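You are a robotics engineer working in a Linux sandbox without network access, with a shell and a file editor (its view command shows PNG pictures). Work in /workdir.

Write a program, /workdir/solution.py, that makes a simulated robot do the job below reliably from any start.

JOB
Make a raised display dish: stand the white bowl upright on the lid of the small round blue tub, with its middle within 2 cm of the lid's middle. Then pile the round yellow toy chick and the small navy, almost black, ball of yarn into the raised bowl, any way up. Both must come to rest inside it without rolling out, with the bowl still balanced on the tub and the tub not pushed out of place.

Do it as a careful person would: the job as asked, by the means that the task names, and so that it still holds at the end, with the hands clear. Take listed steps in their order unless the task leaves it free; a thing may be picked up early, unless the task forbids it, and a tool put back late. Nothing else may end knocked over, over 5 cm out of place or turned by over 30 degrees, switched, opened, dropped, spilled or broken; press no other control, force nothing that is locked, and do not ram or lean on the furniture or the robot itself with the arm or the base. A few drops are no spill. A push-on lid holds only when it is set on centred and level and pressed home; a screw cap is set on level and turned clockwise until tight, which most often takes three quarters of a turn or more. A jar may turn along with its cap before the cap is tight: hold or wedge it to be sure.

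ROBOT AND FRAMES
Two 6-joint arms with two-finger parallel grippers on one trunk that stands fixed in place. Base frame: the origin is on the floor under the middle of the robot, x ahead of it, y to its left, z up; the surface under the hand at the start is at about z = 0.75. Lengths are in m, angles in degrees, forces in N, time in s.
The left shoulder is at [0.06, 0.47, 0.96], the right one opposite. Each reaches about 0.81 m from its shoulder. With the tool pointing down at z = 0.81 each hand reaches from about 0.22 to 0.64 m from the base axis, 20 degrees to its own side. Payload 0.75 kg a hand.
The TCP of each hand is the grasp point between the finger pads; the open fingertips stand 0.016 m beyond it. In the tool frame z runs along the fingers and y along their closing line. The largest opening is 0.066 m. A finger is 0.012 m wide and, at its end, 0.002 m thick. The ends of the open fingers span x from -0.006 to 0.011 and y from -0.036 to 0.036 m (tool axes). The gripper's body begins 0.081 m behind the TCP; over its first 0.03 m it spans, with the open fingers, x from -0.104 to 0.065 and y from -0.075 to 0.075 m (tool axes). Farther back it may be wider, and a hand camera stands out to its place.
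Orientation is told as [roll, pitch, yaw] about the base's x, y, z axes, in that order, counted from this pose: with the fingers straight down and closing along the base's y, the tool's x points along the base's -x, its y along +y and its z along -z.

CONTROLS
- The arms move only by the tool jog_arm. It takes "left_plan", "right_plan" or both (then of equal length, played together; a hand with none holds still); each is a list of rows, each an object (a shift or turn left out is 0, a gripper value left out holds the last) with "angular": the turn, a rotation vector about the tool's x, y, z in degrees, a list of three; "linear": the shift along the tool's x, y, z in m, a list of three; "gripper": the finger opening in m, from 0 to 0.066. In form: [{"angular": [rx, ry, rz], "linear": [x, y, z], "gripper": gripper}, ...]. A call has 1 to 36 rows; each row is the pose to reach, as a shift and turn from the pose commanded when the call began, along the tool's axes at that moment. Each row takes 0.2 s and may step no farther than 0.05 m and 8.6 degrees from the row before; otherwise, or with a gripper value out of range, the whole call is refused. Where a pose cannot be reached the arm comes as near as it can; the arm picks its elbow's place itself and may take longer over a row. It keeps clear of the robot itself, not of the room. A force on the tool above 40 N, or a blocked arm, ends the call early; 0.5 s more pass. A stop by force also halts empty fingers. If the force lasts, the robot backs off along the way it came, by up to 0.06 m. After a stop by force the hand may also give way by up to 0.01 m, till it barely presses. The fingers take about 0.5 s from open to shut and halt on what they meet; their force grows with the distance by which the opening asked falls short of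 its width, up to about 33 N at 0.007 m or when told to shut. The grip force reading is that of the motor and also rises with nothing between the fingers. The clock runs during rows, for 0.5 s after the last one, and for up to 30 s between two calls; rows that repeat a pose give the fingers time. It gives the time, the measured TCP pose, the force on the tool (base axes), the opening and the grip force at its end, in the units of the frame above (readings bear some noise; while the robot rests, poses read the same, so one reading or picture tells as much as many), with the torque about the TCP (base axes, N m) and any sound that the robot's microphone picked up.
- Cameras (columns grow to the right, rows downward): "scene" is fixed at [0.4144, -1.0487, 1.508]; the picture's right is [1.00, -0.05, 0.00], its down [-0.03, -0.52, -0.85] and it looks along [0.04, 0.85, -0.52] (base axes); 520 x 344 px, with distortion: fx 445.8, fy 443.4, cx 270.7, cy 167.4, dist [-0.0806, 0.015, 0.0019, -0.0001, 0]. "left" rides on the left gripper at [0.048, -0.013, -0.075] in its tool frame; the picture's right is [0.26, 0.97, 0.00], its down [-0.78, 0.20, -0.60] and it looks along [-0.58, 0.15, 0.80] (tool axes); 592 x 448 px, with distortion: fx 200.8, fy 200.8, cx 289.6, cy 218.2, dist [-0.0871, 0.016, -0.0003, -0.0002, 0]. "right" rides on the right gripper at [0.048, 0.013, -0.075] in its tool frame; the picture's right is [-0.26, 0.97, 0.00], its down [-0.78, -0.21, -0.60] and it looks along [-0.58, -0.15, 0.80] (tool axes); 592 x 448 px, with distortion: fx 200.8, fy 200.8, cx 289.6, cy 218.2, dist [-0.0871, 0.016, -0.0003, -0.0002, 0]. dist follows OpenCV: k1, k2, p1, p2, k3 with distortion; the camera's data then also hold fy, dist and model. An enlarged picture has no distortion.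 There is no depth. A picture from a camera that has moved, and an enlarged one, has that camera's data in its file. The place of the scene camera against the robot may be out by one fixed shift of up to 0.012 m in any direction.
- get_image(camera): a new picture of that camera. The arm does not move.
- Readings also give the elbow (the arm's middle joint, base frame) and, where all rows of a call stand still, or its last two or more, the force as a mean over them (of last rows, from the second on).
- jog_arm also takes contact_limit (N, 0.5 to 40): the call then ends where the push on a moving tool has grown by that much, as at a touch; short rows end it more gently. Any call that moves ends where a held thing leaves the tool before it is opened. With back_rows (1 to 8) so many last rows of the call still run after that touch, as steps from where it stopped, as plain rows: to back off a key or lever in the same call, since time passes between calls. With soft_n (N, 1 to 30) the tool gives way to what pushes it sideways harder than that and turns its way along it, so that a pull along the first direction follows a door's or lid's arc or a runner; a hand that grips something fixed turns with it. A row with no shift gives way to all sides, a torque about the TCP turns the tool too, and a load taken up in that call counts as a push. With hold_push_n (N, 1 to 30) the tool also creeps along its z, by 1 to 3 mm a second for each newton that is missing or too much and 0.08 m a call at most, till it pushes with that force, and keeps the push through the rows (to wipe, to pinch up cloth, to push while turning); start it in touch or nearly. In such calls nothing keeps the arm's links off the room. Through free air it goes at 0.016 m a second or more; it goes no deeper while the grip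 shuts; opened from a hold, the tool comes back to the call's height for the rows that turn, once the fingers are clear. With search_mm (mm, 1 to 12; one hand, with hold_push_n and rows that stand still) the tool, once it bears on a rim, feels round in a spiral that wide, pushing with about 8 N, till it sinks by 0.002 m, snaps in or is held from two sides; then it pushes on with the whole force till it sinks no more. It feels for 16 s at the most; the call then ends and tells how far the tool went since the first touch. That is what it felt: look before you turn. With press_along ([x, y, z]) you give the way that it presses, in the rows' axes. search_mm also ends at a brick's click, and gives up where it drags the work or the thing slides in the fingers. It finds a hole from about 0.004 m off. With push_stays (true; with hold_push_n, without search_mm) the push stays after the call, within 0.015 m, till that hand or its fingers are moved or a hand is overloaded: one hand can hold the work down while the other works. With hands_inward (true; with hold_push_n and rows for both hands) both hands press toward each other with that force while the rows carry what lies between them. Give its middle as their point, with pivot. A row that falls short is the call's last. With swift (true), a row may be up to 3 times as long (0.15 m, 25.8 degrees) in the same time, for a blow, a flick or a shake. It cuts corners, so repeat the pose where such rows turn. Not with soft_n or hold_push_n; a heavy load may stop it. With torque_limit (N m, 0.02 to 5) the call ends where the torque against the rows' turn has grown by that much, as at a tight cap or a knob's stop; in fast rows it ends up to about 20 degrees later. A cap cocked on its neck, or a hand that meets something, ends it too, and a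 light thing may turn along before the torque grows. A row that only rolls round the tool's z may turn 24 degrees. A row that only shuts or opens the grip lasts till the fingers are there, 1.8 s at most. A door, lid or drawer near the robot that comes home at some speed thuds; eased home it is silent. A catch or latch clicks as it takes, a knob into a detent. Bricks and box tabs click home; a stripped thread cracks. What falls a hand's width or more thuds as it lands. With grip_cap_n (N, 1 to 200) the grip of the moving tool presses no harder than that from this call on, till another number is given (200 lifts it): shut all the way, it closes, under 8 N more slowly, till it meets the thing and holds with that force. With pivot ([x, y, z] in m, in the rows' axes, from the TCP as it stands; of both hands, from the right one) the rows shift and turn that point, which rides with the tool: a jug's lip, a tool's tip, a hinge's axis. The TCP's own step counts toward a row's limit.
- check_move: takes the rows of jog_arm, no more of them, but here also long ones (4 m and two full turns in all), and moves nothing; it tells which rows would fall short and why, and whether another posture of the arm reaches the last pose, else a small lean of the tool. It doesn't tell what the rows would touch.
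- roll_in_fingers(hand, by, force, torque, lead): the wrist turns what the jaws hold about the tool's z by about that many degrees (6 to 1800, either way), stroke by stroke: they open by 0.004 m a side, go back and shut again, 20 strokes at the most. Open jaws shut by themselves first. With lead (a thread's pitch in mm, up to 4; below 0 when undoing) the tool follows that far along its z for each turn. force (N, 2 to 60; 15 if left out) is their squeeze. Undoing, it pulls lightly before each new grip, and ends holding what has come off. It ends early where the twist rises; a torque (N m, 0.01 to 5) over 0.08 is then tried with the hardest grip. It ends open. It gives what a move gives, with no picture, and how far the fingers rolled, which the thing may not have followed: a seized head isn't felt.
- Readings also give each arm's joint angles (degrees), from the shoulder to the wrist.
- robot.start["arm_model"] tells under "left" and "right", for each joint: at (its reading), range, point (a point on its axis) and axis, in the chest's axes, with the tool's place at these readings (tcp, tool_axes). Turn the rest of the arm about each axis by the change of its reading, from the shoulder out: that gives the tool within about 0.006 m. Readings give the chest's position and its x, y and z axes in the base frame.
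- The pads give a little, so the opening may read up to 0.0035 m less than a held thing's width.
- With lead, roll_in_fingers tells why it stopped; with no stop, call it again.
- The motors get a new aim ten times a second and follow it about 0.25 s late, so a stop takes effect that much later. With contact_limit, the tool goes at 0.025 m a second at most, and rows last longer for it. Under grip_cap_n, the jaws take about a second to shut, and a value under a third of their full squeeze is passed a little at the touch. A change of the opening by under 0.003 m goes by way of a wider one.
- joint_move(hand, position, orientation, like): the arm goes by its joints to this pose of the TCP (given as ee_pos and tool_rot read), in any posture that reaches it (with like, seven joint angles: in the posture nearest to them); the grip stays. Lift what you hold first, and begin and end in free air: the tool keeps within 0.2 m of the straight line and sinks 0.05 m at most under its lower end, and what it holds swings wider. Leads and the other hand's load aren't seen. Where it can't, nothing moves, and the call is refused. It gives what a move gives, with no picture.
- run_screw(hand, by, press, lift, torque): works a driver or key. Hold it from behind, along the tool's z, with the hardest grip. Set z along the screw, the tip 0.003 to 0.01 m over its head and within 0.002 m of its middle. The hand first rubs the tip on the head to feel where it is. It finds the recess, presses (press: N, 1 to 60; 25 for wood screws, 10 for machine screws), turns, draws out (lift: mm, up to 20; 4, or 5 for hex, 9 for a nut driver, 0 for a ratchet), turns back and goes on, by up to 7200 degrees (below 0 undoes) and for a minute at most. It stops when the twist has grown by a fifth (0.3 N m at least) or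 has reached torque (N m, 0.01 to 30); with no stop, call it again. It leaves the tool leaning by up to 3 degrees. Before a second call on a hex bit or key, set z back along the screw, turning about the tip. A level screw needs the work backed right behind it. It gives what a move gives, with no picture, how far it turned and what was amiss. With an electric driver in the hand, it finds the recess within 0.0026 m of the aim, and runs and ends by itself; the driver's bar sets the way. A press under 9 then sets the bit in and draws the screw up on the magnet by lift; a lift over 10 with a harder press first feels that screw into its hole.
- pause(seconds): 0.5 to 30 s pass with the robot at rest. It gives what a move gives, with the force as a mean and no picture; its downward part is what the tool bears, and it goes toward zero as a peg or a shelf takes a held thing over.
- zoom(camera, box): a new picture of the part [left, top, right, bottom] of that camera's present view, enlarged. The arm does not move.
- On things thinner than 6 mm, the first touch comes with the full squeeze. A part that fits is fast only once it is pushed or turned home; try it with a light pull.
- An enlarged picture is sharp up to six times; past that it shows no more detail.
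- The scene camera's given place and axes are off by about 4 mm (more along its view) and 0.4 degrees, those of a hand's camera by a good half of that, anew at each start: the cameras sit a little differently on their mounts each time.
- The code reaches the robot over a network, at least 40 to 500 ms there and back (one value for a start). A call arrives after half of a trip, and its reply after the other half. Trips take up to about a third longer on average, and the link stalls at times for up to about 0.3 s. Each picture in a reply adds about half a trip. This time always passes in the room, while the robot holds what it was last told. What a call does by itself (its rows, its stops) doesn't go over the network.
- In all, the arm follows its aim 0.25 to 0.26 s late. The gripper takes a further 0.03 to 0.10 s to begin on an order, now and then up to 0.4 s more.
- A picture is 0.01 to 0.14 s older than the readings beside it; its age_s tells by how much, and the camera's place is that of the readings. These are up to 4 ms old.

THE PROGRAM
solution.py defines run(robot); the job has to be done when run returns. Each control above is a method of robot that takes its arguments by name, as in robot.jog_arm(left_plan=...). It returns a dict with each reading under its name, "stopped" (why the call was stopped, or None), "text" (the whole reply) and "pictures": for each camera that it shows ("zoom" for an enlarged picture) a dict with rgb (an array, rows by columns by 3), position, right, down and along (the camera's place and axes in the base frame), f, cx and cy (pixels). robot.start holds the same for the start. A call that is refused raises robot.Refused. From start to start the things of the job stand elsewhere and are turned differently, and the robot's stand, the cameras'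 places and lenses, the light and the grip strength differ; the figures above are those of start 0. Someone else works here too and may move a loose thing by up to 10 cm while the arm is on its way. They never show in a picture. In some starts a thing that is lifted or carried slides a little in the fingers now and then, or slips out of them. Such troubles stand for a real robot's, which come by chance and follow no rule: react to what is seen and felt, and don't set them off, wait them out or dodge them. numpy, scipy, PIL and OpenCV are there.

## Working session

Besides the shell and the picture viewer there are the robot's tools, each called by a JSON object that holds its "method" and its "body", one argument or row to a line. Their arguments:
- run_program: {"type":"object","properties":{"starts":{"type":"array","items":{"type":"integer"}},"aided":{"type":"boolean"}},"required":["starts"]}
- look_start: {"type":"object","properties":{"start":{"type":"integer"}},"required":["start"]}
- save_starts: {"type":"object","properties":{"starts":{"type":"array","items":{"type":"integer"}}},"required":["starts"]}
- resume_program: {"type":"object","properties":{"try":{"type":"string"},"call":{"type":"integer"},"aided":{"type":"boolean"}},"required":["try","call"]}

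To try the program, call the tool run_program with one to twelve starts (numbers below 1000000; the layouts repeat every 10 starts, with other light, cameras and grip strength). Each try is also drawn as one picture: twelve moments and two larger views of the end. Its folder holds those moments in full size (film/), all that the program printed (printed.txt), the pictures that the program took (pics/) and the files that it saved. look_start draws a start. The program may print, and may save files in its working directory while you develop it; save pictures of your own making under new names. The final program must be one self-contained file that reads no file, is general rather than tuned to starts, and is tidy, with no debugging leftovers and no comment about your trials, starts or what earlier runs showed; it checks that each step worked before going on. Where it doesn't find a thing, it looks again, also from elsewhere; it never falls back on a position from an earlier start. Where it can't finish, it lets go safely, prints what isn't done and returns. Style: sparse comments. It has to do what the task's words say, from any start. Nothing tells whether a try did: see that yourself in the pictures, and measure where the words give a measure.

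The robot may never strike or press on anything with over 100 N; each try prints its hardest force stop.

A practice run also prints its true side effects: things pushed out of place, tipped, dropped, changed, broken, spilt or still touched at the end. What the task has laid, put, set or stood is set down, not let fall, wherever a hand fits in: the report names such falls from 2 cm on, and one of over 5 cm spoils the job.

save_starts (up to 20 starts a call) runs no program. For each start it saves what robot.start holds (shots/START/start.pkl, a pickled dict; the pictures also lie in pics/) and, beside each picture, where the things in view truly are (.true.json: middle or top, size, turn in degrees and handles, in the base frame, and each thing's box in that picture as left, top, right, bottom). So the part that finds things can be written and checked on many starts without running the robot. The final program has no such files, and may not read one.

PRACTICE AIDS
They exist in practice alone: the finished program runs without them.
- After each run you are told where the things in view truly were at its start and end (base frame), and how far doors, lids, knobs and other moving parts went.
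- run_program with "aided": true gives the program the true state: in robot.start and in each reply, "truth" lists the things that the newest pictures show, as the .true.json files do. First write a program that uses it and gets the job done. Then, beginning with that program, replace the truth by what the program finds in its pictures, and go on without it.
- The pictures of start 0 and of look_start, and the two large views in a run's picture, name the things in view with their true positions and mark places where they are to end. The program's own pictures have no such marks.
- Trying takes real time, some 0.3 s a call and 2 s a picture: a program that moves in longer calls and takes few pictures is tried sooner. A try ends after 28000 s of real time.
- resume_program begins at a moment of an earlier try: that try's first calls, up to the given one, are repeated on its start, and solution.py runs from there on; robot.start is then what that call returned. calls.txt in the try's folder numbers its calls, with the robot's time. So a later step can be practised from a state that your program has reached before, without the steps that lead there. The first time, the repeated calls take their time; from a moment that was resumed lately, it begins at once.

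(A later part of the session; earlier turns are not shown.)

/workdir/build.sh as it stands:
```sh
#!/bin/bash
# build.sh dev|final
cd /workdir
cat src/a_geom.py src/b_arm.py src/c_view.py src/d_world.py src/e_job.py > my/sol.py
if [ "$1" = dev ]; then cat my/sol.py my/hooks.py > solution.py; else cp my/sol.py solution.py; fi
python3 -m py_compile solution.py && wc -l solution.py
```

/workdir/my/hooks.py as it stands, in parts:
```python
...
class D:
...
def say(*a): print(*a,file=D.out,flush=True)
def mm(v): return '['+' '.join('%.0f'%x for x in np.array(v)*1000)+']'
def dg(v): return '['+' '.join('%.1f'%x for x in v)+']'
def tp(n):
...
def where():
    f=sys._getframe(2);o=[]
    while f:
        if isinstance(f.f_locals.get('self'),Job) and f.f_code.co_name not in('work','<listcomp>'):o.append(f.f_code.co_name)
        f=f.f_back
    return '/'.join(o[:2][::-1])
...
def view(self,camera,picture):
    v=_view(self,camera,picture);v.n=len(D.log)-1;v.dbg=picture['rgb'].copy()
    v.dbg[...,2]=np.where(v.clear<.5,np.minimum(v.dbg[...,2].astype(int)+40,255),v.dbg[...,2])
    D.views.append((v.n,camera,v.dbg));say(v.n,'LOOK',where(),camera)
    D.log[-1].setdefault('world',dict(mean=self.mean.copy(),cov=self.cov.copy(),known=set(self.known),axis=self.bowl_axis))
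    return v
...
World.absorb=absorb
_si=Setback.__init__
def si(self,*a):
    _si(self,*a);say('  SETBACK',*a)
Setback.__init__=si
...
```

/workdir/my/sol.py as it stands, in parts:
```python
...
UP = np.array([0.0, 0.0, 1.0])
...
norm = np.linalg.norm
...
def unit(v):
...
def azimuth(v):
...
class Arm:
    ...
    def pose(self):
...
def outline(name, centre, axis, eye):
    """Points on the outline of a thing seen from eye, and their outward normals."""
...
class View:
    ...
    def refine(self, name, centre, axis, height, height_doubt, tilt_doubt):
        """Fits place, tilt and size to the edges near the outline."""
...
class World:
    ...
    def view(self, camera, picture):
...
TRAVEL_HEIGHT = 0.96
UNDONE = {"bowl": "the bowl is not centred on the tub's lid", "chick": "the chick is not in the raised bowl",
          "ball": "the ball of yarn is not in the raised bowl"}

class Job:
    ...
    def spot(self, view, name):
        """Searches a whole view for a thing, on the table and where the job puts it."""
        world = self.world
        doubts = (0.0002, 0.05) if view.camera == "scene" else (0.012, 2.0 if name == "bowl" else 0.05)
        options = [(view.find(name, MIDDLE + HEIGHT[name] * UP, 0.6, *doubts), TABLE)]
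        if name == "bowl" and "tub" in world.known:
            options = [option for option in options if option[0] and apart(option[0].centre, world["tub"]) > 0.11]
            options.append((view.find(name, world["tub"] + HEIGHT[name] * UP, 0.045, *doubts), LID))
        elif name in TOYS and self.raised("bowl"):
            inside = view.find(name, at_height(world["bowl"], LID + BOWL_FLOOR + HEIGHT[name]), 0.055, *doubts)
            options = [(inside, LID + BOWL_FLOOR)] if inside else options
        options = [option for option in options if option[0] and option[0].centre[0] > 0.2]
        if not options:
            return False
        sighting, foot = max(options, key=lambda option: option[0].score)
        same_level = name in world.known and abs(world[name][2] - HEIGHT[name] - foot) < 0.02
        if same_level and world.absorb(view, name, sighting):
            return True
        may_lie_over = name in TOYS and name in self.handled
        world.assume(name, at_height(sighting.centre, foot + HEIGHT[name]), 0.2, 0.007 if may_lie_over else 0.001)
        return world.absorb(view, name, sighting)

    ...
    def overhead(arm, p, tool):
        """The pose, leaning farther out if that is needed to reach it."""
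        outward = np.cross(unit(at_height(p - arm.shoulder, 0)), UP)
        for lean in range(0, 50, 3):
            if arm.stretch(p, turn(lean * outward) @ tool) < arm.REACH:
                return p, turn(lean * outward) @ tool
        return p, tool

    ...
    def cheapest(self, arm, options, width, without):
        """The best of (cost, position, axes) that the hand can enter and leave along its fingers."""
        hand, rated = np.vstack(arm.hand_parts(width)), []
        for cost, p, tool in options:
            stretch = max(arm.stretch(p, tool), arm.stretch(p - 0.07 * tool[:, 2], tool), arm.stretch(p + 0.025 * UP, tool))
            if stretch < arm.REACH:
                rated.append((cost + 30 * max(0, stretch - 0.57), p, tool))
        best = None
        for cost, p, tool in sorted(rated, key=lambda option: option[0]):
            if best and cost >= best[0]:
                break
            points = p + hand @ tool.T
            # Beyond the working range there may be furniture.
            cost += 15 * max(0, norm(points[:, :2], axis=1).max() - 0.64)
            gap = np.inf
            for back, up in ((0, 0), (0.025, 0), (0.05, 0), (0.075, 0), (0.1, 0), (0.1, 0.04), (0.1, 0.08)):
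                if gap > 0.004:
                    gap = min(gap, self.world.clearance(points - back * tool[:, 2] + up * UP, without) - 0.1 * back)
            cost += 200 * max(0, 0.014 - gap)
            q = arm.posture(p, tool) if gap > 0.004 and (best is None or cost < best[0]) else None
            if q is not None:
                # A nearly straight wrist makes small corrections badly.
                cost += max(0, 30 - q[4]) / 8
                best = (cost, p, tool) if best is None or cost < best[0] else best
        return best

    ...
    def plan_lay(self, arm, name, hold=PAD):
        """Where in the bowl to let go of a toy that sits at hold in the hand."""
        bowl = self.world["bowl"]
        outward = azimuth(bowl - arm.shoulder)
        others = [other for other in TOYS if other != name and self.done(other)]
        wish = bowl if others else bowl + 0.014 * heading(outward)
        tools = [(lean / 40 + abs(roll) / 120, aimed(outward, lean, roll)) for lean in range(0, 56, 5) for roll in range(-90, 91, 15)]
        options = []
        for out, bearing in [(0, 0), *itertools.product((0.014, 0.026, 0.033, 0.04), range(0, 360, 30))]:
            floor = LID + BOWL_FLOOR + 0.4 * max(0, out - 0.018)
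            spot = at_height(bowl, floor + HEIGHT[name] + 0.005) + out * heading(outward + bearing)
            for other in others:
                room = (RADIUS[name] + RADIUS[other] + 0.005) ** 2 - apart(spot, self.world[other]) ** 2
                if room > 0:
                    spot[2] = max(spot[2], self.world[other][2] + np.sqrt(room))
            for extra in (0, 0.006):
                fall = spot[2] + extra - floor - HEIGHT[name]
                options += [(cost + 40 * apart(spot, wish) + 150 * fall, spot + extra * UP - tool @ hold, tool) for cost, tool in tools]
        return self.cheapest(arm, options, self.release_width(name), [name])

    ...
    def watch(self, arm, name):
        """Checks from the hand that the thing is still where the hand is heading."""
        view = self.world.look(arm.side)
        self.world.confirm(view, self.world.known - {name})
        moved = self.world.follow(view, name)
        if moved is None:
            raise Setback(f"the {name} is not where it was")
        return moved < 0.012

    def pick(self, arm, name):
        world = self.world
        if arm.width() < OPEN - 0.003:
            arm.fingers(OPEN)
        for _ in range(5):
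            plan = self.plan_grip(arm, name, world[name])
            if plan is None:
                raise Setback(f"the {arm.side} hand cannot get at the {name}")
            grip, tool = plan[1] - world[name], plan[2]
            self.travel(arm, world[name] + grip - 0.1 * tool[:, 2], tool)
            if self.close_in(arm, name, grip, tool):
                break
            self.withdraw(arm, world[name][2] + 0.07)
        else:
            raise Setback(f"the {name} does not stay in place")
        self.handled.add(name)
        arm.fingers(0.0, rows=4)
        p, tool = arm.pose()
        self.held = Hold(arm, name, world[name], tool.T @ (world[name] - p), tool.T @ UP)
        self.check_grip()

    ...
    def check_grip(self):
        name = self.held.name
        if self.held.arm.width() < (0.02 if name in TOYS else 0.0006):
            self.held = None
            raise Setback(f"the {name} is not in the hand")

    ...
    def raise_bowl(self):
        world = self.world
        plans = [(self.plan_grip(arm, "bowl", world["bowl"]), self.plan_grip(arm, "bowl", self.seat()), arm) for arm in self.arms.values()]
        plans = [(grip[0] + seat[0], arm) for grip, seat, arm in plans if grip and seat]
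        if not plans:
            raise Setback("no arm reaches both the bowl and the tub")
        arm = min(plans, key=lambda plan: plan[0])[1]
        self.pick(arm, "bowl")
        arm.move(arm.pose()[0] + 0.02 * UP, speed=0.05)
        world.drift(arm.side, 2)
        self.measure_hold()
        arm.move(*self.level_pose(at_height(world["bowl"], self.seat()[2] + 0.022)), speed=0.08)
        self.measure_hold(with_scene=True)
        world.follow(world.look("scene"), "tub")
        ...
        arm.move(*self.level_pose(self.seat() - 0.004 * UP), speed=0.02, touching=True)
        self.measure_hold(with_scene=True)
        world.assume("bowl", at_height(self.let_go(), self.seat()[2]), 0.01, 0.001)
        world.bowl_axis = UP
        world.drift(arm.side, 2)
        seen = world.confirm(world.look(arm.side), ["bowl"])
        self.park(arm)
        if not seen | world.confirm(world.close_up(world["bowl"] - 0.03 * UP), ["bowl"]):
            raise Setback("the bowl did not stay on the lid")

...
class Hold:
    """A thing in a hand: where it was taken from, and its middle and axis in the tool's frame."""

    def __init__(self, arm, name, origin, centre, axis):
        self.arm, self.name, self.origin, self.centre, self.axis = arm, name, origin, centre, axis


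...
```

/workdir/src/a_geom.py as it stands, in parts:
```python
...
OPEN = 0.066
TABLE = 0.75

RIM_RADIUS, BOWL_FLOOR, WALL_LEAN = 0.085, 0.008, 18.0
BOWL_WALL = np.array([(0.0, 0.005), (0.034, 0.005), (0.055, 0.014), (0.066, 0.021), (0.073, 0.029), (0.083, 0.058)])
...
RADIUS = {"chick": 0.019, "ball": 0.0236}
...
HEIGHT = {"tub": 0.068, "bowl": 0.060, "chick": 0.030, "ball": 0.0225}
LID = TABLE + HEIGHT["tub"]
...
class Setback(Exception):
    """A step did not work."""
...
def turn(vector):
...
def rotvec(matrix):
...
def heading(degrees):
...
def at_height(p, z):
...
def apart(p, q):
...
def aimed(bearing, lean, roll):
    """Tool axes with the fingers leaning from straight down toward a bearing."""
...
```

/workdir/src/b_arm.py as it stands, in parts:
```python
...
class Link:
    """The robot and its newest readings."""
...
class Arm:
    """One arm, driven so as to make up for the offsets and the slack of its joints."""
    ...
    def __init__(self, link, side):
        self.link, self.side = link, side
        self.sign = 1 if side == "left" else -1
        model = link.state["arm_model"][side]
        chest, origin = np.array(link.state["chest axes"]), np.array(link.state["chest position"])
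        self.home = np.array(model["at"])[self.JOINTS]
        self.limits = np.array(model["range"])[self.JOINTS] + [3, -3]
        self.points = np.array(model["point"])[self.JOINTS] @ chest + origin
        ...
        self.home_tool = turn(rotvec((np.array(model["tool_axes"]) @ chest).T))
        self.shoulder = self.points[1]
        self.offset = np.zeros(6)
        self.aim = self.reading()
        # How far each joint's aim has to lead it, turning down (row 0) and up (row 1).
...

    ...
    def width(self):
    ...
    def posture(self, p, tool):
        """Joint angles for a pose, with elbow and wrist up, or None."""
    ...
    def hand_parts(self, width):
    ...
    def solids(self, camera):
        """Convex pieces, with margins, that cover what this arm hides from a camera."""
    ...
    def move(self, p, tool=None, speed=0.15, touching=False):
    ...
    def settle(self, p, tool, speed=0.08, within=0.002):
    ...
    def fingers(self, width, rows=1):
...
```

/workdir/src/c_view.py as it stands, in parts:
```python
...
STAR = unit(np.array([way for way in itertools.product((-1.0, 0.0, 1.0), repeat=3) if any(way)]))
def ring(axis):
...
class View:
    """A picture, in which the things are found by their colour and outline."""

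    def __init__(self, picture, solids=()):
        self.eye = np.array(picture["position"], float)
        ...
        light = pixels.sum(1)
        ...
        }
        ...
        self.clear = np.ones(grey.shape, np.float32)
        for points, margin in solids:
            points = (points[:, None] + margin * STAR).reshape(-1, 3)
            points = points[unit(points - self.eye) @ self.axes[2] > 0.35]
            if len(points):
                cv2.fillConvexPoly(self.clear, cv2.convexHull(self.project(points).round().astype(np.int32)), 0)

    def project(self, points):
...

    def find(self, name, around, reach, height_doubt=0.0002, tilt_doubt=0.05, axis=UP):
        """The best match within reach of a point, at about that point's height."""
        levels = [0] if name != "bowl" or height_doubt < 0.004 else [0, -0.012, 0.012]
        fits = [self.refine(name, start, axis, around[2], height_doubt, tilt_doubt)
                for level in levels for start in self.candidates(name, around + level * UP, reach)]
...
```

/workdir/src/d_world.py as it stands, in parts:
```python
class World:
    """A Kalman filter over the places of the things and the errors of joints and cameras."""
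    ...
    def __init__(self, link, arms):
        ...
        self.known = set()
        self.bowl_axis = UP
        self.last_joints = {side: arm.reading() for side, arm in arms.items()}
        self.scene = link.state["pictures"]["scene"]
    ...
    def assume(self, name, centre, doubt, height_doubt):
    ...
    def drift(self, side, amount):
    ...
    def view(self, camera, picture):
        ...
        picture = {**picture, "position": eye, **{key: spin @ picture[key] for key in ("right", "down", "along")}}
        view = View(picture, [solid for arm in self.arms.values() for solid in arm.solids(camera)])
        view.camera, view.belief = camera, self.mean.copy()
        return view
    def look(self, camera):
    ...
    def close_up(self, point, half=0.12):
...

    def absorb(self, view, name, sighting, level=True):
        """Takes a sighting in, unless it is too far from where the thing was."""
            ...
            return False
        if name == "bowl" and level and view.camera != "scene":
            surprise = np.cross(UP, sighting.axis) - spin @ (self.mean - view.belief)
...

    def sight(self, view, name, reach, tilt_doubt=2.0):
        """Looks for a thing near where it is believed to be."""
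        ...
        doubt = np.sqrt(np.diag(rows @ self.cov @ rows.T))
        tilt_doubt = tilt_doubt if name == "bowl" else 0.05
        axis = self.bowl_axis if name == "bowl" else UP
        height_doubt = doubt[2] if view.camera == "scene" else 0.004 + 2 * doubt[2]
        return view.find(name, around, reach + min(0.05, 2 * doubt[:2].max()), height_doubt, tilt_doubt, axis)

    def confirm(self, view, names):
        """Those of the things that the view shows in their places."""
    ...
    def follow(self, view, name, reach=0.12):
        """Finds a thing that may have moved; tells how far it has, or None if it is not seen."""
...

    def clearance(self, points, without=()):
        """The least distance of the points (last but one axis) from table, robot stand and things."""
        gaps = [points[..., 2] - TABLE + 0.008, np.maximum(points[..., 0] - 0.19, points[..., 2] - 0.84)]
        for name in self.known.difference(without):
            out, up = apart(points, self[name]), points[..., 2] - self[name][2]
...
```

View /workdir/my/v1.png

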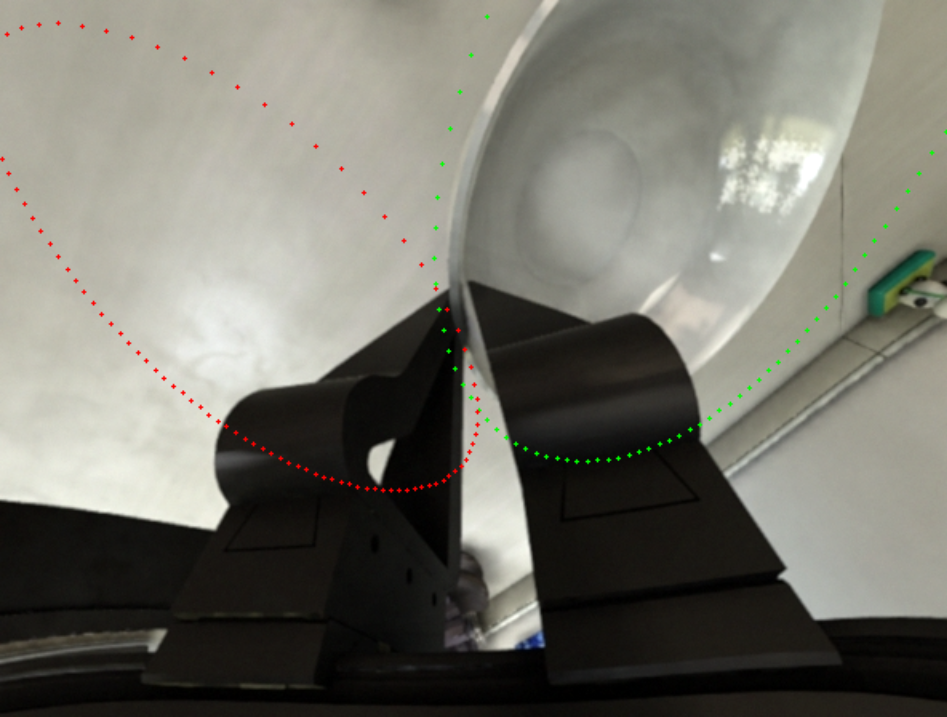

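```bash
cd /workdir && python3 - <<'E'
import pickle,json,sys
sys.path.insert(0,'my')
from sol import *
np.set_printoptions(precision=1,suppress=True,linewidth=200)
L=pickle.load(open('runs/007_start6/log.pkl','rb'))
class R:
    start=L[0]['res']
    class Refused(Exception):pass
j=Job(R)
arm=j.arms['right']
for n in (14,16,19,21,25,30,33,37,40):
    pic=L[n]['res']['pictures']['right']
    j.link.state=L[n]['state']
    p,tool=arm.pose()
    v=j.world.view('right',pic)
    tc=np.array(L[n]['truth']['white bowl']['centre'])+0.0293*UP
    out=[]
    for k in range(30):
        rs=np.random.RandomState(k)
        c=tc+rs.randn(3)*0.005;ax=unit(UP+rs.randn(3)*0.05)
        out.append(v.refine('bowl',c,ax,c[2],0.02,10))
    out.sort(key=lambda s:-s.score)
    print(n,'true in tool',tool.T@(tc-p)*1000,'cam',tool.T@(v.eye-p)*1000)
    for s in out[:3]:
        ang=azimuth(p-s.centre)
        pts=outline('bowl',s.centre,s.axis,v.eye)[0];near=pts[np.argmin(norm(pts-p,axis=1))]
        print('   %.2f %.2f'%(s.score,s.seen),tool.T@(s.centre-p)*1000,np.degrees(np.arcsin(tool.T@s.axis))[:2],'near',tool.T@(near-p)*1000,'err',(s.centre-tc)*1000)
E
```

```text
14 true in tool [ 7.3 82.2 63.9] cam [ 47.2  12.9 -74.6]
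   0.67 0.50 [ 2.9 82.3 70.9] [-0.8 16.4] near [-0.6  0.8 47. ] err [ 4.9  0.4 -6.6]
   0.67 0.50 [ 3.1 82.3 70.5] [-0.6 16.6] near [-0.5  1.  46.2] err [ 4.7  0.4 -6.2]
   0.67 0.49 [ 2.7 82.2 71.2] [-0.6 16.1] near [-0.9  0.6 47.7] err [ 5.2  0.4 -6.9]
16 true in tool [ 5.2 80.4  9.8] cam [ 47.5  13.3 -74.7]
   0.52 0.35 [ 0.7 81.8 17.5] [ 2.7 17.4] near [ 2.5  0.7 -7.8] err [ 5.5  1.8 -6.9]
   0.52 0.35 [-0.  81.6 17.9] [ 3.3 16.4] near [ 1.6  0.  -6.1] err [ 6.1  1.4 -7.3]
   0.52 0.35 [-0.1 81.6 18.1] [ 3.5 16.3] near [ 1.6  0.  -5.8] err [ 6.2  1.4 -7.5]
19 true in tool [-2.5 75.2 12.2] cam [ 47.   13.1 -74.6]
   0.54 0.31 [-10.1  77.5  24.4] [-0.6 15.1] near [-1.6 -4.1  2.2] err [  9.1   2.8 -11. ]
   0.53 0.30 [-10.5  76.4  20.3] [-1.5 16.8] near [-2.1 -4.5 -4.4] err [ 8.7  0.4 -7.5]
   0.53 0.31 [-9.8 77.4 23.3] [-0.7 15.7] near [-1.4 -4.   0.4] err [  8.7   2.5 -10. ]
21 true in tool [-1.4 74.6 29.1] cam [ 47.7  13.  -74.8]
   0.54 0.40 [-15.3  75.2  39. ] [-5.1 16. ] near [ 3.7 -4.  14.5] err [14.4 -2.1 -8.8]
   0.53 0.36 [-14.1  73.9  31.3] [-5.8 19.7] near [-0.9 -4.7  1.6] err [11.8 -4.7 -1.7]
   0.52 0.36 [-10.5  76.3  33. ] [-4.3 19.8] near [ 2.8 -2.3  3.6] err [ 9.5 -0.8 -2.9]
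25 true in tool [-0.2 74.1 29.6] cam [ 47.6  13.  -74.6]
   0.61 0.36 [-11.2  75.6  34.2] [-4.7 19. ] near [ 2.5 -3.3  5.8] err [10.9 -3.7 -3.5]
   0.60 0.36 [-6.7 81.4 38.7] [-2.5 19.3] near [ 1.8  1.7 10.4] err [10.7  4.4 -6.6]
   0.60 0.36 [-6.6 81.5 39.1] [-2.4 19.1] near [ 1.8  1.8 11. ] err [10.8  4.5 -6.9]
30 true in tool [-1.1 76.2 30.5] cam [ 47.1  12.8 -74.7]
   0.62 0.36 [-7.3 81.4 39.8] [-2.5 18.9] near [ 0.7  1.5 12.1] err [10.   3.2 -6.6]
   0.61 0.36 [-6.9 81.2 38. ] [-2.4 19.8] near [1.1 1.7 8.9] err [ 9.1  2.8 -4.9]
   0.61 0.36 [-7.4 81.1 38.6] [-2.6 19.4] near [ 0.6  1.4 10.2] err [ 9.6  2.6 -5.6]
33 true in tool [-1.5 76.6 30.8] cam [ 47.7  13.  -74.2]
   0.60 0.36 [-6.5 80.7 37.2] [-2.6 20.6] near [1.3 1.6 7.1] err [ 7.8  2.3 -4.2]
   0.60 0.36 [-7.4 80.4 38.2] [-2.9 19.8] near [0.5 0.9 9.1] err [ 8.7  1.8 -5.1]
   0.60 0.36 [-7.  80.6 37.7] [-2.7 20.3] near [0.8 1.4 8. ] err [ 8.3  2.1 -4.6]
37 true in tool [-1.8 76.9 31.7] cam [ 47.4  12.8 -74.3]
   0.61 0.35 [-8.  79.1 35.5] [-3.2 20.9] near [-0.5  0.2  4.8] err [ 7.2 -0.7 -2.2]
   0.61 0.35 [-7.8 79.3 35.5] [-3.1 21. ] near [-0.3  0.4  4.7] err [ 7.1 -0.4 -2.2]
   0.61 0.36 [-11.   75.1  32.7] [-4.5 20.5] near [ 2.  -3.2  2.3] err [ 7.1 -6.3 -1. ]
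40 true in tool [-1.4 77.3 30.5] cam [ 47.4  12.9 -74.5]
   0.62 0.36 [-7.2 81.3 38.5] [-2.6 19.1] near [ 0.9  1.5 10.5] err [ 8.8  2.3 -5.5]
   0.61 0.36 [-7.4 80.9 37.6] [-2.7 19.5] near [0.7 1.2 9. ] err [ 8.5  1.5 -4.8]
   0.61 0.36 [-7.  80.9 37.3] [-2.7 19.6] near [1.  1.3 8.5] err [ 8.2  1.7 -4.5]
```

```bash
cd /workdir && python3 - <<'E'
import re
s=open('src/c_view.py').read()
s=s.replace('''        for points, margin in solids:
            points = (points[:, None] + margin * STAR).reshape(-1, 3)
            points = points[unit(points - self.eye) @ self.axes[2] > 0.35]
            if len(points):
                cv2.fillConvexPoly(self.clear, cv2.convexHull(self.project(points).round().astype(np.int32)), 0)
''','''
    def hide(self, points, margin):
        """Leaves out what a convex solid covers."""
        points = (points[:, None] + margin * STAR).reshape(-1, 3)
        points = points[unit(points - self.eye) @ self.axes[2] > 0.35]
        if len(points):
            cv2.fillConvexPoly(self.clear, cv2.convexHull(self.project(points).round().astype(np.int32)), 0)
''').replace('def __init__(self, picture, solids=()):','def __init__(self, picture):')
open('src/c_view.py','w').write(s)
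s=open('src/d_world.py').read()
s=s.replace('''        view = View(picture, [solid for arm in self.arms.values() for solid in arm.solids(camera)])
''','''        view = View(picture)
        for arm in self.arms.values():
            for solid in arm.solids(camera):
                view.hide(*solid)
''').replace('''        self.bowl_axis = UP
''','').replace('''    def absorb(self, view, name, sighting, level=True):''','''    def absorb(self, view, name, sighting):''').replace('name == "bowl" and level and view','name == "bowl" and view')
s=s.replace('def sight(self, view, name, reach, tilt_doubt=2.0):','def sight(self, view, name, reach):').replace('''        tilt_doubt = tilt_doubt if name == "bowl" else 0.05
        axis = self.bowl_axis if name == "bowl" else UP
''','').replace('height_doubt, tilt_doubt, axis)','height_doubt, 2.0 if name == "bowl" else 0.05)')
open('src/d_world.py','w').write(s)
s=open('src/c_view.py').read()
s=s.replace('tilt_doubt=0.05, axis=UP):','tilt_doubt=0.05):').replace('self.refine(name, start, axis, around[2]','self.refine(name, start, UP, around[2]')
open('src/c_view.py','w').write(s)
s=open('src/a_geom.py').read()
s=s.replace('0.085, 0.008, 18.0','0.084, 0.008, 19.0')
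open('src/a_geom.py','w').write(s)
s=open('my/hooks.py').read()
s=s.replace(',axis=self.bowl_axis','')
s=s.replace("_si=Setback.__init__",'''_mh=Job.measure_hold
def mh(self,*a,**k):
    r=_mh(self,*a,**k);h=self.held;p,T=h.arm.pose();t=tp(h.name);c=p+T@h.centre
    v=D.last
    for q in v.project(outline(h.name,c,T@h.axis,v.eye)[0])[::3]:cv2.circle(v.dbg,q.round().astype(int).tolist(),1,(255,255,0),-1)
    D.log[-1]['hold']=(h.name,h.centre,h.axis)
    say('      HOLD',h.name,'%.2f'%D.best,mm(h.centre),dg(np.degrees(h.axis[:2])),'tilt',dg(np.degrees((T@h.axis)[:2])),'at',mm(c),*(('TRUE err',mm(c-t[0]),'tilt',t[1]) if t else ()))
    return r
Job.measure_hold=mh
_rt=View.rate
def rt(self,name,*a):
    s=_rt(self,name,*a)
    if D.job.held and name==D.job.held.name:D.best=max(D.best,s.score)
    return s
View.rate=rt
_lg=Job.let_go
def lg(self,*a,**k):
    n=self.held.name;b=tp(n);r=_lg(self,*a,**k);t=tp(n)
    if t:say('      LET GO',n,'true shift',mm(t[0]-b[0]),'tilt',b[1],t[1],'to tub',mm(t[0]-tp('tub')[0]),'tub',mm(tp('tub')[0]))
    return r
Job.let_go=lg
_si=Setback.__init__''')
s=s.replace("v.dbg=picture['rgb'].copy()","v.dbg=picture['rgb'].copy();D.last=v;D.best=0")
s=s.replace("not in('work','<listcomp>')","not in('work','<listcomp>','mh','lg')")
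open('my/hooks.py','w').write(s)
E
cat > src/e_job.py <<'E'
TOYS = ("chick", "ball")
MIDDLE = np.array([0.47, 0.0, TABLE])
PAD = np.array([0.002, 0.0, 0.001])
RIM_BITE = 0.015
CARRY_GAP = 0.045
TRAVEL_HEIGHT = 0.96
UNDONE = {"bowl": "the bowl is not centred on the tub's lid", "chick": "the chick is not in the raised bowl",
          "ball": "the ball of yarn is not in the raised bowl"}


class Hold:
    """A thing in a hand: where it was taken from, and its middle and axis in the tool's frame."""

    def __init__(self, arm, name, origin):
        self.arm, self.name, self.origin = arm, name, origin
        self.origin_tool = arm.pose()[1]
        self.fix(origin, UP)

    def fix(self, centre, axis):
        p, tool = self.arm.pose()
        self.centre, self.axis = tool.T @ (centre - p), tool.T @ axis

    def place(self):
        p, tool = self.arm.pose()
        return p + tool @ self.centre

    def level_pose(self, centre, like=None):
        """The hand's pose that has the thing upright at centre, and turned as by the tool axes given."""
        tool = self.arm.pose()[1] if like is None else like
        tool = turn(np.degrees(np.cross(tool @ self.axis, UP))) @ tool
        return centre - tool @ self.centre, tool

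    def solid(self):
        if self.name in TOYS:
            return self.place()[None], RADIUS[self.name] + 0.006
        axis = self.arm.pose()[1] @ self.axis
        return np.vstack([self.place() + out * ring(axis)[::4] + (up - HEIGHT["bowl"]) * axis for out, up in BOWL_WALL]), 0.008


class Job:
    def __init__(self, robot):
        self.link = Link(robot)
        self.arms = {side: Arm(self.link, side) for side in ("left", "right")}
        self.world = World(self.link, self.arms)
        self.handled = set()
        self.held = None

    def other(self, arm):
        return self.arms["right" if arm.side == "left" else "left"]

    # Finding out how things stand

    def spot(self, view, name):
        """Searches a whole view for a thing, on the table and where the job puts it."""
        world = self.world
        doubts = (0.0002, 0.05) if view.camera == "scene" else (0.012, 2.0 if name == "bowl" else 0.05)
        options = [(view.find(name, MIDDLE + HEIGHT[name] * UP, 0.6, *doubts), TABLE)]
        if name == "bowl" and "tub" in world.known:
            options = [option for option in options if option[0] and apart(option[0].centre, world["tub"]) > 0.11]
            options.append((view.find(name, world["tub"] + HEIGHT[name] * UP, 0.045, *doubts), LID))
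        elif name in TOYS and self.raised("bowl"):
            inside = view.find(name, at_height(world["bowl"], LID + BOWL_FLOOR + HEIGHT[name]), 0.055, *doubts)
            options = [(inside, LID + BOWL_FLOOR)] if inside else options
        options = [option for option in options if option[0] and option[0].centre[0] > 0.2]
        if not options:
            return False
        sighting, foot = max(options, key=lambda option: option[0].score)
        same_level = name in world.known and abs(world[name][2] - HEIGHT[name] - foot) < 0.02
        if same_level and world.absorb(view, name, sighting):
            return True
        may_lie_over = name in TOYS and name in self.handled
        world.assume(name, at_height(sighting.centre, foot + HEIGHT[name]), 0.2, 0.007 if may_lie_over else 0.001)
        return world.absorb(view, name, sighting)

    def take_stock(self):
        """Finds all things anew: from the scene camera with the arms out of the way, then from the hands."""
        self.park_both()
        view = self.world.look("scene")
        covered = "tub" in self.world.known and self.spot(view, "bowl") and self.raised("bowl")
        for name in TOYS if covered else HEIGHT:
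            if not self.spot(view, name) and not self.search(name):
                self.world.known.discard(name)

    def search(self, name):
        places = [self.world[thing] for thing in dict.fromkeys((name, "tub")) if thing in self.world.known]
        for place in places + [np.array([x, y, TABLE]) for y in (0.25, 0.01, -0.25) for x in (0.36, 0.56)]:
            arm = self.arms["left" if place[1] > -0.03 else "right"]
            self.park(self.other(arm))
            view = self.peer(arm, place, 80)
            if self.spot(view, name):
                return True
            if name == "tub" and name in self.world.known and self.spot(view, "bowl") and self.raised("bowl"):
                return True
        return False

    def peer(self, arm, place, elevation):
        """A view of a place from an empty hand, from about that many degrees above the level."""
        outward, options = azimuth(place - arm.shoulder), []
        for rise, swing, distance in itertools.product(range(25, 81, 5), range(-45, 46, 15), (0.26, 0.3, 0.36)):
            tool = aimed(outward + swing, 75 - rise, 0)
            eye = place + distance * (np.sin(np.radians(rise)) * UP - np.cos(np.radians(rise)) * heading(outward + swing))
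            p = eye - tool @ arm.lens
            if p[2] > 0.97 or p[2] > 0.92 and apart(p, place) > 0.17:
                options.append((abs(rise - elevation) / 10 + abs(swing) / 30 + 10 * distance, p, tool))
        self.travel(arm, *self.needed(self.cheapest(arm, options, OPEN), "no view can be had")[1:])
        return self.world.look(arm.side)

    def raised(self, name):
        return name in self.world.known and self.world[name][2] - HEIGHT[name] > LID - 0.02

    def done(self, name):
        if name == "bowl":
            return self.raised(name) and apart(self.world[name], self.world["tub"]) < 0.014
        return self.raised("bowl") and self.raised(name) and apart(self.world[name], self.world["bowl"]) < 0.065

    def seat(self):
        return at_height(self.world["tub"], LID + HEIGHT["bowl"])

    # Getting about

    def rise(self, arm, height=TRAVEL_HEIGHT):
        p, tool = arm.pose()
        if p[2] < height - 0.015:
            arm.move(*self.overhead(arm, at_height(p, height), tool))

    @staticmethod
    def overhead(arm, p, tool):
        """The pose, leaning farther out if that is needed to reach it."""
        outward = np.cross(unit(at_height(p - arm.shoulder, 0)), UP)
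        for lean in range(0, 50, 3):
            if arm.stretch(p, turn(lean * outward) @ tool) < arm.REACH:
                return p, turn(lean * outward) @ tool
        return p, tool

    def park(self, arm):
        p = np.array([0.15, 0.2 * arm.sign, 1.0])
        if norm(arm.pose()[0] - p) > 0.03:
            self.rise(arm)
            arm.move(p, aimed(azimuth(p - arm.shoulder), 0, 0), 0.2)

    def park_both(self):
        for arm in self.arms.values():
            self.park(arm)

    def travel(self, arm, p, tool, height=TRAVEL_HEIGHT):
        if apart(arm.pose()[0], p) > 0.03 or norm(rotvec(tool @ arm.pose()[1].T)) > 15:
            self.rise(arm, height)
            if p[2] < height - 0.015:
                arm.move(*self.overhead(arm, at_height(p, height), tool))
        arm.move(p, tool)

    def withdraw(self, arm, height):
        p, tool = arm.pose()
        if p[2] < height:
            arm.move(*self.overhead(arm, p + (height - p[2]) * tool[:, 2] / tool[2, 2], tool), 0.08)

    # Choosing poses

    @staticmethod
    def needed(plan, complaint):
        if plan is None:
            raise Setback(complaint)
        return plan

    def cheapest(self, arm, options, width, without=None):
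        """The best of (cost, position, axes) that the hand can enter and leave along its fingers."""
        hand, rated = np.vstack(arm.hand_parts(width)), []
        for cost, p, tool in options:
            stretch = max(arm.stretch(p, tool), arm.stretch(p - 0.07 * tool[:, 2], tool), arm.stretch(p + 0.025 * UP, tool))
            if stretch < arm.REACH:
                rated.append((cost + 30 * max(0, stretch - 0.57), p, tool))
        best = None
        for cost, p, tool in sorted(rated, key=lambda option: option[0]):
            if best and cost >= best[0]:
                break
            points = p + hand @ tool.T
            # Beyond the working range there may be furniture.
            cost += 15 * max(0, norm(points[:, :2], axis=1).max() - 0.64)
            gap = np.inf
            for back, up in ((0, 0), (0.025, 0), (0.05, 0), (0.075, 0), (0.1, 0), (0.1, 0.04), (0.1, 0.08)):
                if gap > 0.004:
                    gap = min(gap, self.world.clearance(points - back * tool[:, 2] + up * UP, without) - 0.1 * back)
            cost += 200 * max(0, 0.014 - gap)
            q = arm.posture(p, tool) if gap > 0.004 and (best is None or cost < best[0]) else None
            if q is not None:
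                # A nearly straight wrist makes small corrections badly.
                cost += max(0, 30 - q[4]) / 8
                best = (cost, p, tool) if best is None or cost < best[0] else best
        return best

    @staticmethod
    def rim_grip(arm, centre, bearing):
        tool = aimed(bearing, WALL_LEAN, 90 * arm.sign)
        return centre - (RIM_RADIUS - 0.002) * heading(bearing) + tool @ [-PAD[0], 0, RIM_BITE], tool

    def plan_grip(self, arm, name, centre):
        outward = azimuth(centre - arm.shoulder)
        if name == "bowl":
            options = [(abs(swing) / 60, *self.rim_grip(arm, centre, outward + swing)) for swing in range(-180, 180, 15)]
        else:
            tools = [(lean / 30 + abs(roll + swing) / 90 + abs(swing) / 200, aimed(outward + swing, lean, roll))
                     for lean in range(0, 61, 10) for swing in (range(-150, 181, 30) if lean else [0]) for roll in range(-90, 91, 15)]
            options = [(cost, self.off_table(centre - tool @ PAD), tool) for cost, tool in tools]
        return self.cheapest(arm, options, OPEN, name)

    def plan_lay(self, arm, name, hold=PAD):
        """Where in the bowl to let go of a toy that sits at hold in the hand."""
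        bowl = self.world["bowl"]
        outward = azimuth(bowl - arm.shoulder)
        others = [other for other in TOYS if other != name and self.done(other)]
        wish = bowl if others else bowl + 0.018 * heading(outward)
        tools = [(lean / 40 + abs(roll) / 120, aimed(outward, lean, roll)) for lean in range(0, 56, 5) for roll in range(-90, 91, 15)]
        options = []
        for out, bearing in [(0, 0), *itertools.product((0.009, 0.018, 0.026, 0.033, 0.04), range(0, 360, 30))]:
            floor = LID + BOWL_FLOOR + 0.4 * max(0, out - 0.018)
            spot = at_height(bowl, floor + HEIGHT[name] + 0.004) + out * heading(outward + bearing)
            for other in others:
                room = (RADIUS[name] + RADIUS[other] + 0.005) ** 2 - apart(spot, self.world[other]) ** 2
                if room > 0:
                    spot[2] = max(spot[2], self.world[other][2] + np.sqrt(room))
            for extra in (0, 0.006):
                fall = spot[2] + extra - floor - HEIGHT[name]
                options += [(cost + 40 * apart(spot, wish) + 150 * fall, spot + extra * UP - tool @ hold, tool) for cost, tool in tools]
        return self.cheapest(arm, options, self.release_width(name), name)

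    def plan_relay(self, name):
        """A free place on the table where either hand can get at a toy."""
        world, places = self.world, []
        for x, y in itertools.product(np.arange(0.29, 0.44, 0.035), np.arange(-0.08, 0.09, 0.04)):
            place = np.array([x, y, TABLE + HEIGHT[name]])
            room = min(apart(place, world[other]) - RADIUS.get(other, RIM_RADIUS) for other in world.known - {name})
            places.append((max(apart(place, arm.shoulder) for arm in self.arms.values()) + 2 * max(0, 0.11 - room), place))
        for _, place in sorted(places, key=lambda option: option[0])[:6]:
            if all(self.plan_grip(arm, name, place) for arm in self.arms.values()):
                return place
        return None

    @staticmethod
    def off_table(p):
        return at_height(p, max(p[2], TABLE + 0.021))

    @staticmethod
    def release_width(name):
        return min(OPEN, 2 * RADIUS[name] + 0.018) if name in TOYS else 0.036

    # Handling

    def watch(self, arm, name):
        """Checks from the hand that the thing is still where the hand is heading."""
        view = self.world.look(arm.side)
        self.world.confirm(view, self.world.known - {name})
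        moved = self.world.follow(view, name)
        if moved is None:
            raise Setback(f"the {name} is not where it was")
        return moved < 0.012

    def pick(self, arm, name):
        world = self.world
        for _ in range(5):
            _, p, tool = self.needed(self.plan_grip(arm, name, world[name]), f"the {arm.side} hand cannot get at the {name}")
            grip = p - world[name]
            self.travel(arm, *self.overhead(arm, p - 0.1 * tool[:, 2], tool))
            if arm.width() < OPEN - 0.003:
                arm.fingers(OPEN)
            if self.close_in(arm, name, grip, tool):
                break
            self.withdraw(arm, world[name][2] + 0.07)
        else:
            raise Setback(f"the {name} does not stay in place")
        self.handled.add(name)
        self.held = Hold(arm, name, world[name])
        arm.fingers(0.0, rows=4)
        self.check_grip()

    def close_in(self, arm, name, grip, tool):
        for back in (0.055, 0.0):
            if not self.watch(arm, name):
                return False
            arm.settle(self.off_table(self.world[name] + grip) - back * tool[:, 2], tool, within=0.004 if back else 0.003)
        if not self.watch(arm, name):
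            return False
        goal = self.off_table(self.world[name] + grip)
        if norm(arm.pose()[0] - goal) > 0.004:
            arm.settle(goal, tool)
        return True

    def check_grip(self):
        name = self.held.name
        if self.held.arm.width() < (0.02 if name in TOYS else 0.0006):
            self.held = None
            raise Setback(f"the {name} is not in the hand")

    def measure_hold(self):
        """Finds out how the thing sits in the fingers now."""
        hold = self.held
        view = self.world.look(hold.arm.side)
        self.check_grip()
        p, tool = hold.arm.pose()
        fits = []
        for slide, swing in itertools.product((0, 0.008, 0.016, 0.024), (0,) if hold.name in TOYS else (0, -12, 12, -28, 28)):
            swung = tool @ turn([0, swing, 0])
            centre = p + swung @ hold.centre + slide * tool[:, 2]
            fits.append(view.refine(hold.name, centre, swung @ hold.axis, centre[2], 0.02, 10.0))
        best = max(fits, key=lambda fit: fit.score)
        if best.score > 0.3:
            hold.fix(best.centre, best.axis)
        elif hold.name == "bowl":
            raise Setback("the bowl is not seen in the hand")
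        view.hide(*hold.solid())
        self.world.confirm(view, self.world.known - {hold.name})

    def let_go(self, rest_height):
        hold, self.held = self.held, None
        self.world.assume(hold.name, at_height(hold.place(), rest_height), *((0.03, 0.007) if hold.name in TOYS else (0.01, 0.001)))
        hold.arm.fingers(self.release_width(hold.name), rows=4)
        self.withdraw(hold.arm, hold.arm.pose()[0][2] + 0.07)
        self.world.drift(hold.arm.side, 1)
        return self.world.look(hold.arm.side)

    def lower_bowl(self, target, like=None):
        """Sets the held bowl down from above the place that target() gives."""
        hold = self.held
        for _ in range(3):
            hold.arm.move(*hold.level_pose(target() + 0.018 * UP, like), 0.05)
            self.measure_hold()
            if apart(hold.place(), target()) < 0.006:
                break
        hold.arm.move(*hold.level_pose(target() - 0.001 * UP, like), 0.025, touching=True)
        return self.let_go(target()[2])

    def set_on_table(self, place, tool):
        hold = self.held
        if hold.name == "bowl":
            if apart(hold.place(), place) > 0.02:
                height = LID + HEIGHT["bowl"] + CARRY_GAP
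                hold.arm.move(*hold.level_pose(at_height(hold.place(), height)), 0.08)
                hold.arm.move(*hold.level_pose(at_height(place, height), tool), 0.1)
            return self.lower_bowl(lambda: place, tool)
        p = place + 0.002 * UP - tool @ hold.centre
        self.travel(hold.arm, p - 0.05 * tool[:, 2], tool)
        self.measure_hold()
        hold.arm.move(self.off_table(place + 0.002 * UP - tool @ hold.centre), tool, 0.04, touching=True)
        return self.let_go(place[2])

    # The steps of the job

    def raise_bowl(self):
        world = self.world
        plans = [(self.plan_grip(arm, "bowl", world["bowl"]), self.plan_grip(arm, "bowl", self.seat() + 0.025 * UP), arm)
                 for arm in self.arms.values()]
        plans = [(grip[0] + seat[0], seat[2], arm) for grip, seat, arm in plans if grip and seat]
        _, like, arm = self.needed(min(plans, key=lambda plan: plan[0], default=None), "no arm reaches both the bowl and the tub")
        watcher = self.other(arm)
        world.confirm(self.peer(watcher, world["tub"], 25), world.known)
        self.pick(arm, "bowl")
        hold = self.held
        height = self.seat()[2] + CARRY_GAP
        arm.move(arm.pose()[0] + 0.015 * UP, speed=0.05)
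        arm.move(*hold.level_pose(at_height(hold.place(), height)), 0.1)
        world.drift(arm.side, 1)
        self.measure_hold()
        if hold.place()[2] < height - 0.01:
            arm.move(*hold.level_pose(at_height(hold.place(), height)), 0.08)
        for _ in range(3):
            arm.move(*hold.level_pose(at_height(world["tub"], height), like), 0.1)
            view = world.look(watcher.side)
            view.hide(*hold.solid())
            moved = self.needed(world.follow(view, "tub"), "the tub is not seen under the bowl")
            if moved < 0.012:
                break
        self.measure_hold()
        seen = world.confirm(self.lower_bowl(self.seat), ["bowl"])
        self.park(arm)
        if not seen | world.confirm(world.close_up(world["bowl"] - 0.03 * UP), ["bowl"]):
            raise Setback("the bowl did not stay on the lid")

    def fetch(self, name):
        world = self.world
        grips = {arm: self.plan_grip(arm, name, world[name]) for arm in self.arms.values()}
        lays = {arm: self.plan_lay(arm, name) for arm in self.arms.values()}
        ways = [(grips[giver][0] + lays[taker][0] + (0 if giver is taker else 3.0), giver, taker)
                for giver in grips for taker in lays if grips[giver] and lays[taker]]
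        for _, giver, taker in sorted(ways, key=lambda way: way[0]):
            place = None if giver is taker else self.plan_relay(name)
            if giver is taker or place is not None:
                self.park(self.other(giver))
                self.pick(giver, name)
                self.withdraw(giver, giver.pose()[0][2] + 0.04)
                if giver is taker:
                    view = self.lay()
                else:
                    view = self.set_on_table(at_height(place, self.held.origin[2]), self.plan_grip(giver, name, place)[2])
                world.confirm(view, world.known - {name})
                self.needed(world.follow(view, name, 0.06), f"the {name} is not seen where it was put")
                return
        raise Setback(f"no arm can bring the {name} to the bowl")

    def lay(self):
        world, hold, arm = self.world, self.held, self.held.arm
        self.measure_hold()
        for _ in range(3):
            planned_for = hold.centre
            _, p, tool = self.needed(self.plan_lay(arm, hold.name, hold.centre), "the hand does not fit into the bowl")
            spot = p - world["bowl"]
            above = world["bowl"][2] + 0.06
            self.travel(arm, *self.overhead(arm, p + (above - p[2]) * tool[:, 2] / tool[2, 2], tool), above)
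            self.measure_hold()
            if norm(hold.centre - planned_for) < 0.005:
                break
        arm.settle(world["bowl"] + spot - 0.025 * tool[:, 2], tool, within=0.004)
        arm.move(world["bowl"] + spot, tool, 0.03, touching=True)
        return self.let_go(LID + BOWL_FLOOR + HEIGHT[hold.name])

    def free_hands(self):
        """Sets down what a hand still holds, and draws both hands back."""
        for _ in range(3):
            try:
                if self.held:
                    self.check_grip()
                    self.set_on_table(self.held.origin, self.held.origin_tool)
                for arm in self.arms.values():
                    self.withdraw(arm, min(arm.pose()[0][2] + 0.06, 0.92))
                return self.park_both()
            except Setback as setback:
                print(f"While clearing the hands: {setback}")

    def work(self):
        """Does the job; returns the parts of it that are left."""
        world, pictures = self.world, self.link.state["pictures"]
        view = world.view("scene", pictures["scene"])
        unsure = not all([self.spot(view, name) for name in HEIGHT])
        for side in self.arms:
            world.confirm(world.view(side, pictures[side]), world.known)
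        for _ in range(16):
            try:
                if unsure:
                    self.take_stock()
                left = [name for name in UNDONE if not self.done(name)]
                if not left and unsure:
                    return left
                unsure = not left
                if left:
                    if not world.known >= {"tub", "bowl", left[0]}:
                        raise Setback("not found: " + ", ".join(sorted(set(HEIGHT) - world.known)))
                    self.raise_bowl() if left[0] == "bowl" else self.fetch(left[0])
            except Setback as setback:
                print(f"Setback: {setback}")
                unsure = True
                self.free_hands()
        self.free_hands()
        return [name for name in UNDONE if not self.done(name)]


def run(robot):
    left = Job(robot).work()
    print("Not done: " + "; ".join(UNDONE[name] for name in left) if left else "Done.")
E
python3 - <<'E'
s=open('/workdir/src/b_arm.py').read()
s=s.replace('''        self.shoulder = self.points[1]
''','''        self.shoulder = self.points[1]
        self.lens = np.array([0.048, -0.013 * self.sign, -0.075])
''')
open('/workdir/src/b_arm.py','w').write(s)
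s=open('/workdir/src/d_world.py').read()
s=s.replace('def clearance(self, points, without=()):','def clearance(self, points, without):').replace('self.known.difference(without)','self.known - {without}')
open('/workdir/src/d_world.py','w').write(s)
s=open('/workdir/my/hooks.py').read()
s=s.replace("    _si(self,*a);say('  SETBACK',*a)","    _si(self,*a);say('  SETBACK',*a);D.sb+=1\n    if D.sb>6:raise SystemError('too many setbacks')").replace("log=[];","log=[];sb=0;best=0;")
open('/workdir/my/hooks.py','w').write(s)
E
./build.sh dev && python3 my/p1.py
```

```text
1137 solution.py
0 bowl c0.5 lean19 j4=33 j5=-32 d[-77.   6. -14.] | c0.0 lean19 j4=58 j5=-90 d[-57. -52. -14.]
   chick c1.3 lean20 j4=54 j5=-55 d[ 0. -2.  2.] | L c2.8 lean35 j4=49 j5=15 d[ 20. -18. -13.] | R c4.2 lean35  3.6s
   ball c0.3 lean0 j4=55 j5=30 d[ 2. -0.  1.] | L c4.7 lean20 j4=64 j5=-0 d[-18.  17. -21.] | R c6.3 lean25  6.5s
1 bowl c0.8 lean19 j4=36 j5=-7 d[-75.  16. -14.] | c0.0 lean19 j4=49 j5=-90 d[-37. -68. -14.]
   chick c1.2 lean20 j4=40 j5=-136 d[-1. -1.  1.] | L c0.6 lean0 j4=67 j5=-0 d[ 13. -16. -17.] | R c1.7 lean30  1.3s
   ball c0.2 lean0 j4=32 j5=15 d[ 2. -1.  1.] | L c3.0 lean0 j4=61 j5=-0 d[-20.  24. -13.] | R c4.5 lean40  3.3s
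2 bowl c0.5 lean19 j4=33 j5=-32 d[-76.  13. -14.] | c0.2 lean19 j4=61 j5=-90 d[-58. -50. -14.]
   chick c2.2 lean30 j4=33 j5=-0 d[ 1. -1.  2.] | L c4.3 lean35 j4=48 j5=16 d[ -5.  -7. -16.] | R c4.8 lean35  5.2s
   ball c0.7 lean20 j4=35 j5=-0 d[ 1. -1.  2.] | L c6.8 lean30 j4=49 j5=-0 d[-29.  26.   2.] | R c7.6 lean35  6.9s
3 bowl c1.0 lean19 j4=39 j5=165 d[ 14. -76. -14.] | c0.0 lean19 j4=38 j5=-90 d[-43. -64. -14.]
   chick c0.3 lean0 j4=58 j5=-15 d[ 1. -1.  1.] | L c0.9 lean10 j4=65 j5=-0 d[ 11. -17. -17.] | R c0.9 lean10  1.3s
   ball c1.5 lean10 j4=44 j5=-118 d[-2. -1.  1.] | L c3.0 lean0 j4=73 j5=-0 d[-17.  26. -13.] | R c3.7 lean0 j 3.6s
4 bowl c0.8 lean19 j4=31 j5=3 d[-75.  18. -14.] | c0.0 lean19 j4=42 j5=-90 d[-51. -58. -14.]
   chick c0.0 lean0 j4=42 j5=-0 d[ 2. -1.  1.] | L c1.2 lean25 j4=50 j5=-0 d[ 12. -15. -16.] | R c1.1 lean20  1.3s
   ball c0.0 lean0 j4=36 j5=-0 d[ 1. -1.  1.] | L c3.6 lean10 j4=67 j5=-0 d[-19.  25. -18.] | R c3.9 lean10  3.5s
5 bowl c1.0 lean19 j4=34 j5=151 d[ -4. -77. -14.] | c0.0 lean19 j4=52 j5=-90 d[-60. -49. -14.]
   chick c0.9 lean20 j4=45 j5=-0 d[ 1. -1.  2.] | L c5.1 lean40 j4=41 j5=18 d[-12. -13. -16.] | R c2.2 lean30  3.2s
   ball c0.0 lean0 j4=42 j5=-0 d[ 1. -1.  1.] | L c7.1 lean35 j4=42 j5=-0 d[-27.  28.   3.] | R c4.4 lean35  5.1s
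6 bowl c0.5 lean19 j4=32 j5=-31 d[-77.  -1. -14.] | c0.0 lean19 j4=46 j5=-90 d[-51. -58. -14.]
   chick c0.1 lean0 j4=48 j5=-0 d[ 2. -1.  1.] | L c1.2 lean25 j4=49 j5=-0 d[ 13. -15. -16.] | R c1.3 lean25  1.2s
   ball c1.1 lean20 j4=30 j5=52 d[ 1. -1.  2.] | L c3.6 lean10 j4=66 j5=-0 d[-21.  23. -18.] | R c4.4 lean10  3.6s
7 bowl c0.8 lean19 j4=31 j5=4 d[-64.  43. -14.] | c0.0 lean19 j4=38 j5=-90 d[-62. -46. -14.]
   chick c0.7 lean20 j4=45 j5=-0 d[ 1. -1.  2.] | L c6.7 lean40 j4=43 j5=-0 d[-15.  20.  -7.] | R c0.9 lean10  2.1s
   ball c0.7 lean20 j4=42 j5=-0 d[ 1. -1.  2.] | L c9.2 lean50 j4=34 j5=-0 d[ 0. -0. 21.] | R c3.3 lean0 j 4.4s
8 bowl c0.8 lean19 j4=31 j5=4 d[-75.  19. -14.] | c0.0 lean19 j4=36 j5=-90 d[-50. -59. -14.]
   chick c0.0 lean0 j4=39 j5=-0 d[ 2. -1.  1.] | L c1.2 lean25 j4=51 j5=-0 d[ 11. -16. -16.] | R c0.7 lean5 j 1.3s
   ball c0.3 lean0 j4=49 j5=30 d[ 2. -1.  1.] | L c3.6 lean10 j4=67 j5=-0 d[-17.  26. -18.] | R c3.5 lean0 j 3.5s
9 bowl c0.5 lean19 j4=34 j5=-33 d[-77.   7. -14.] | c0.0 lean19 j4=51 j5=-90 d[-61. -48. -14.]
   chick c0.3 lean0 j4=62 j5=30 d[ 2. -0.  1.] | L c6.1 lean35 j4=49 j5=-0 d[-17.  18.  -7.] | R c2.1 lean30  2.8s
   ball c0.0 lean0 j4=62 j5=-0 d[ 1. -2.  1.] | L c8.9 lean50 j4=29 j5=-0 d[ 0. -0. 21.] | R c5.3 lean40  5.6s
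```

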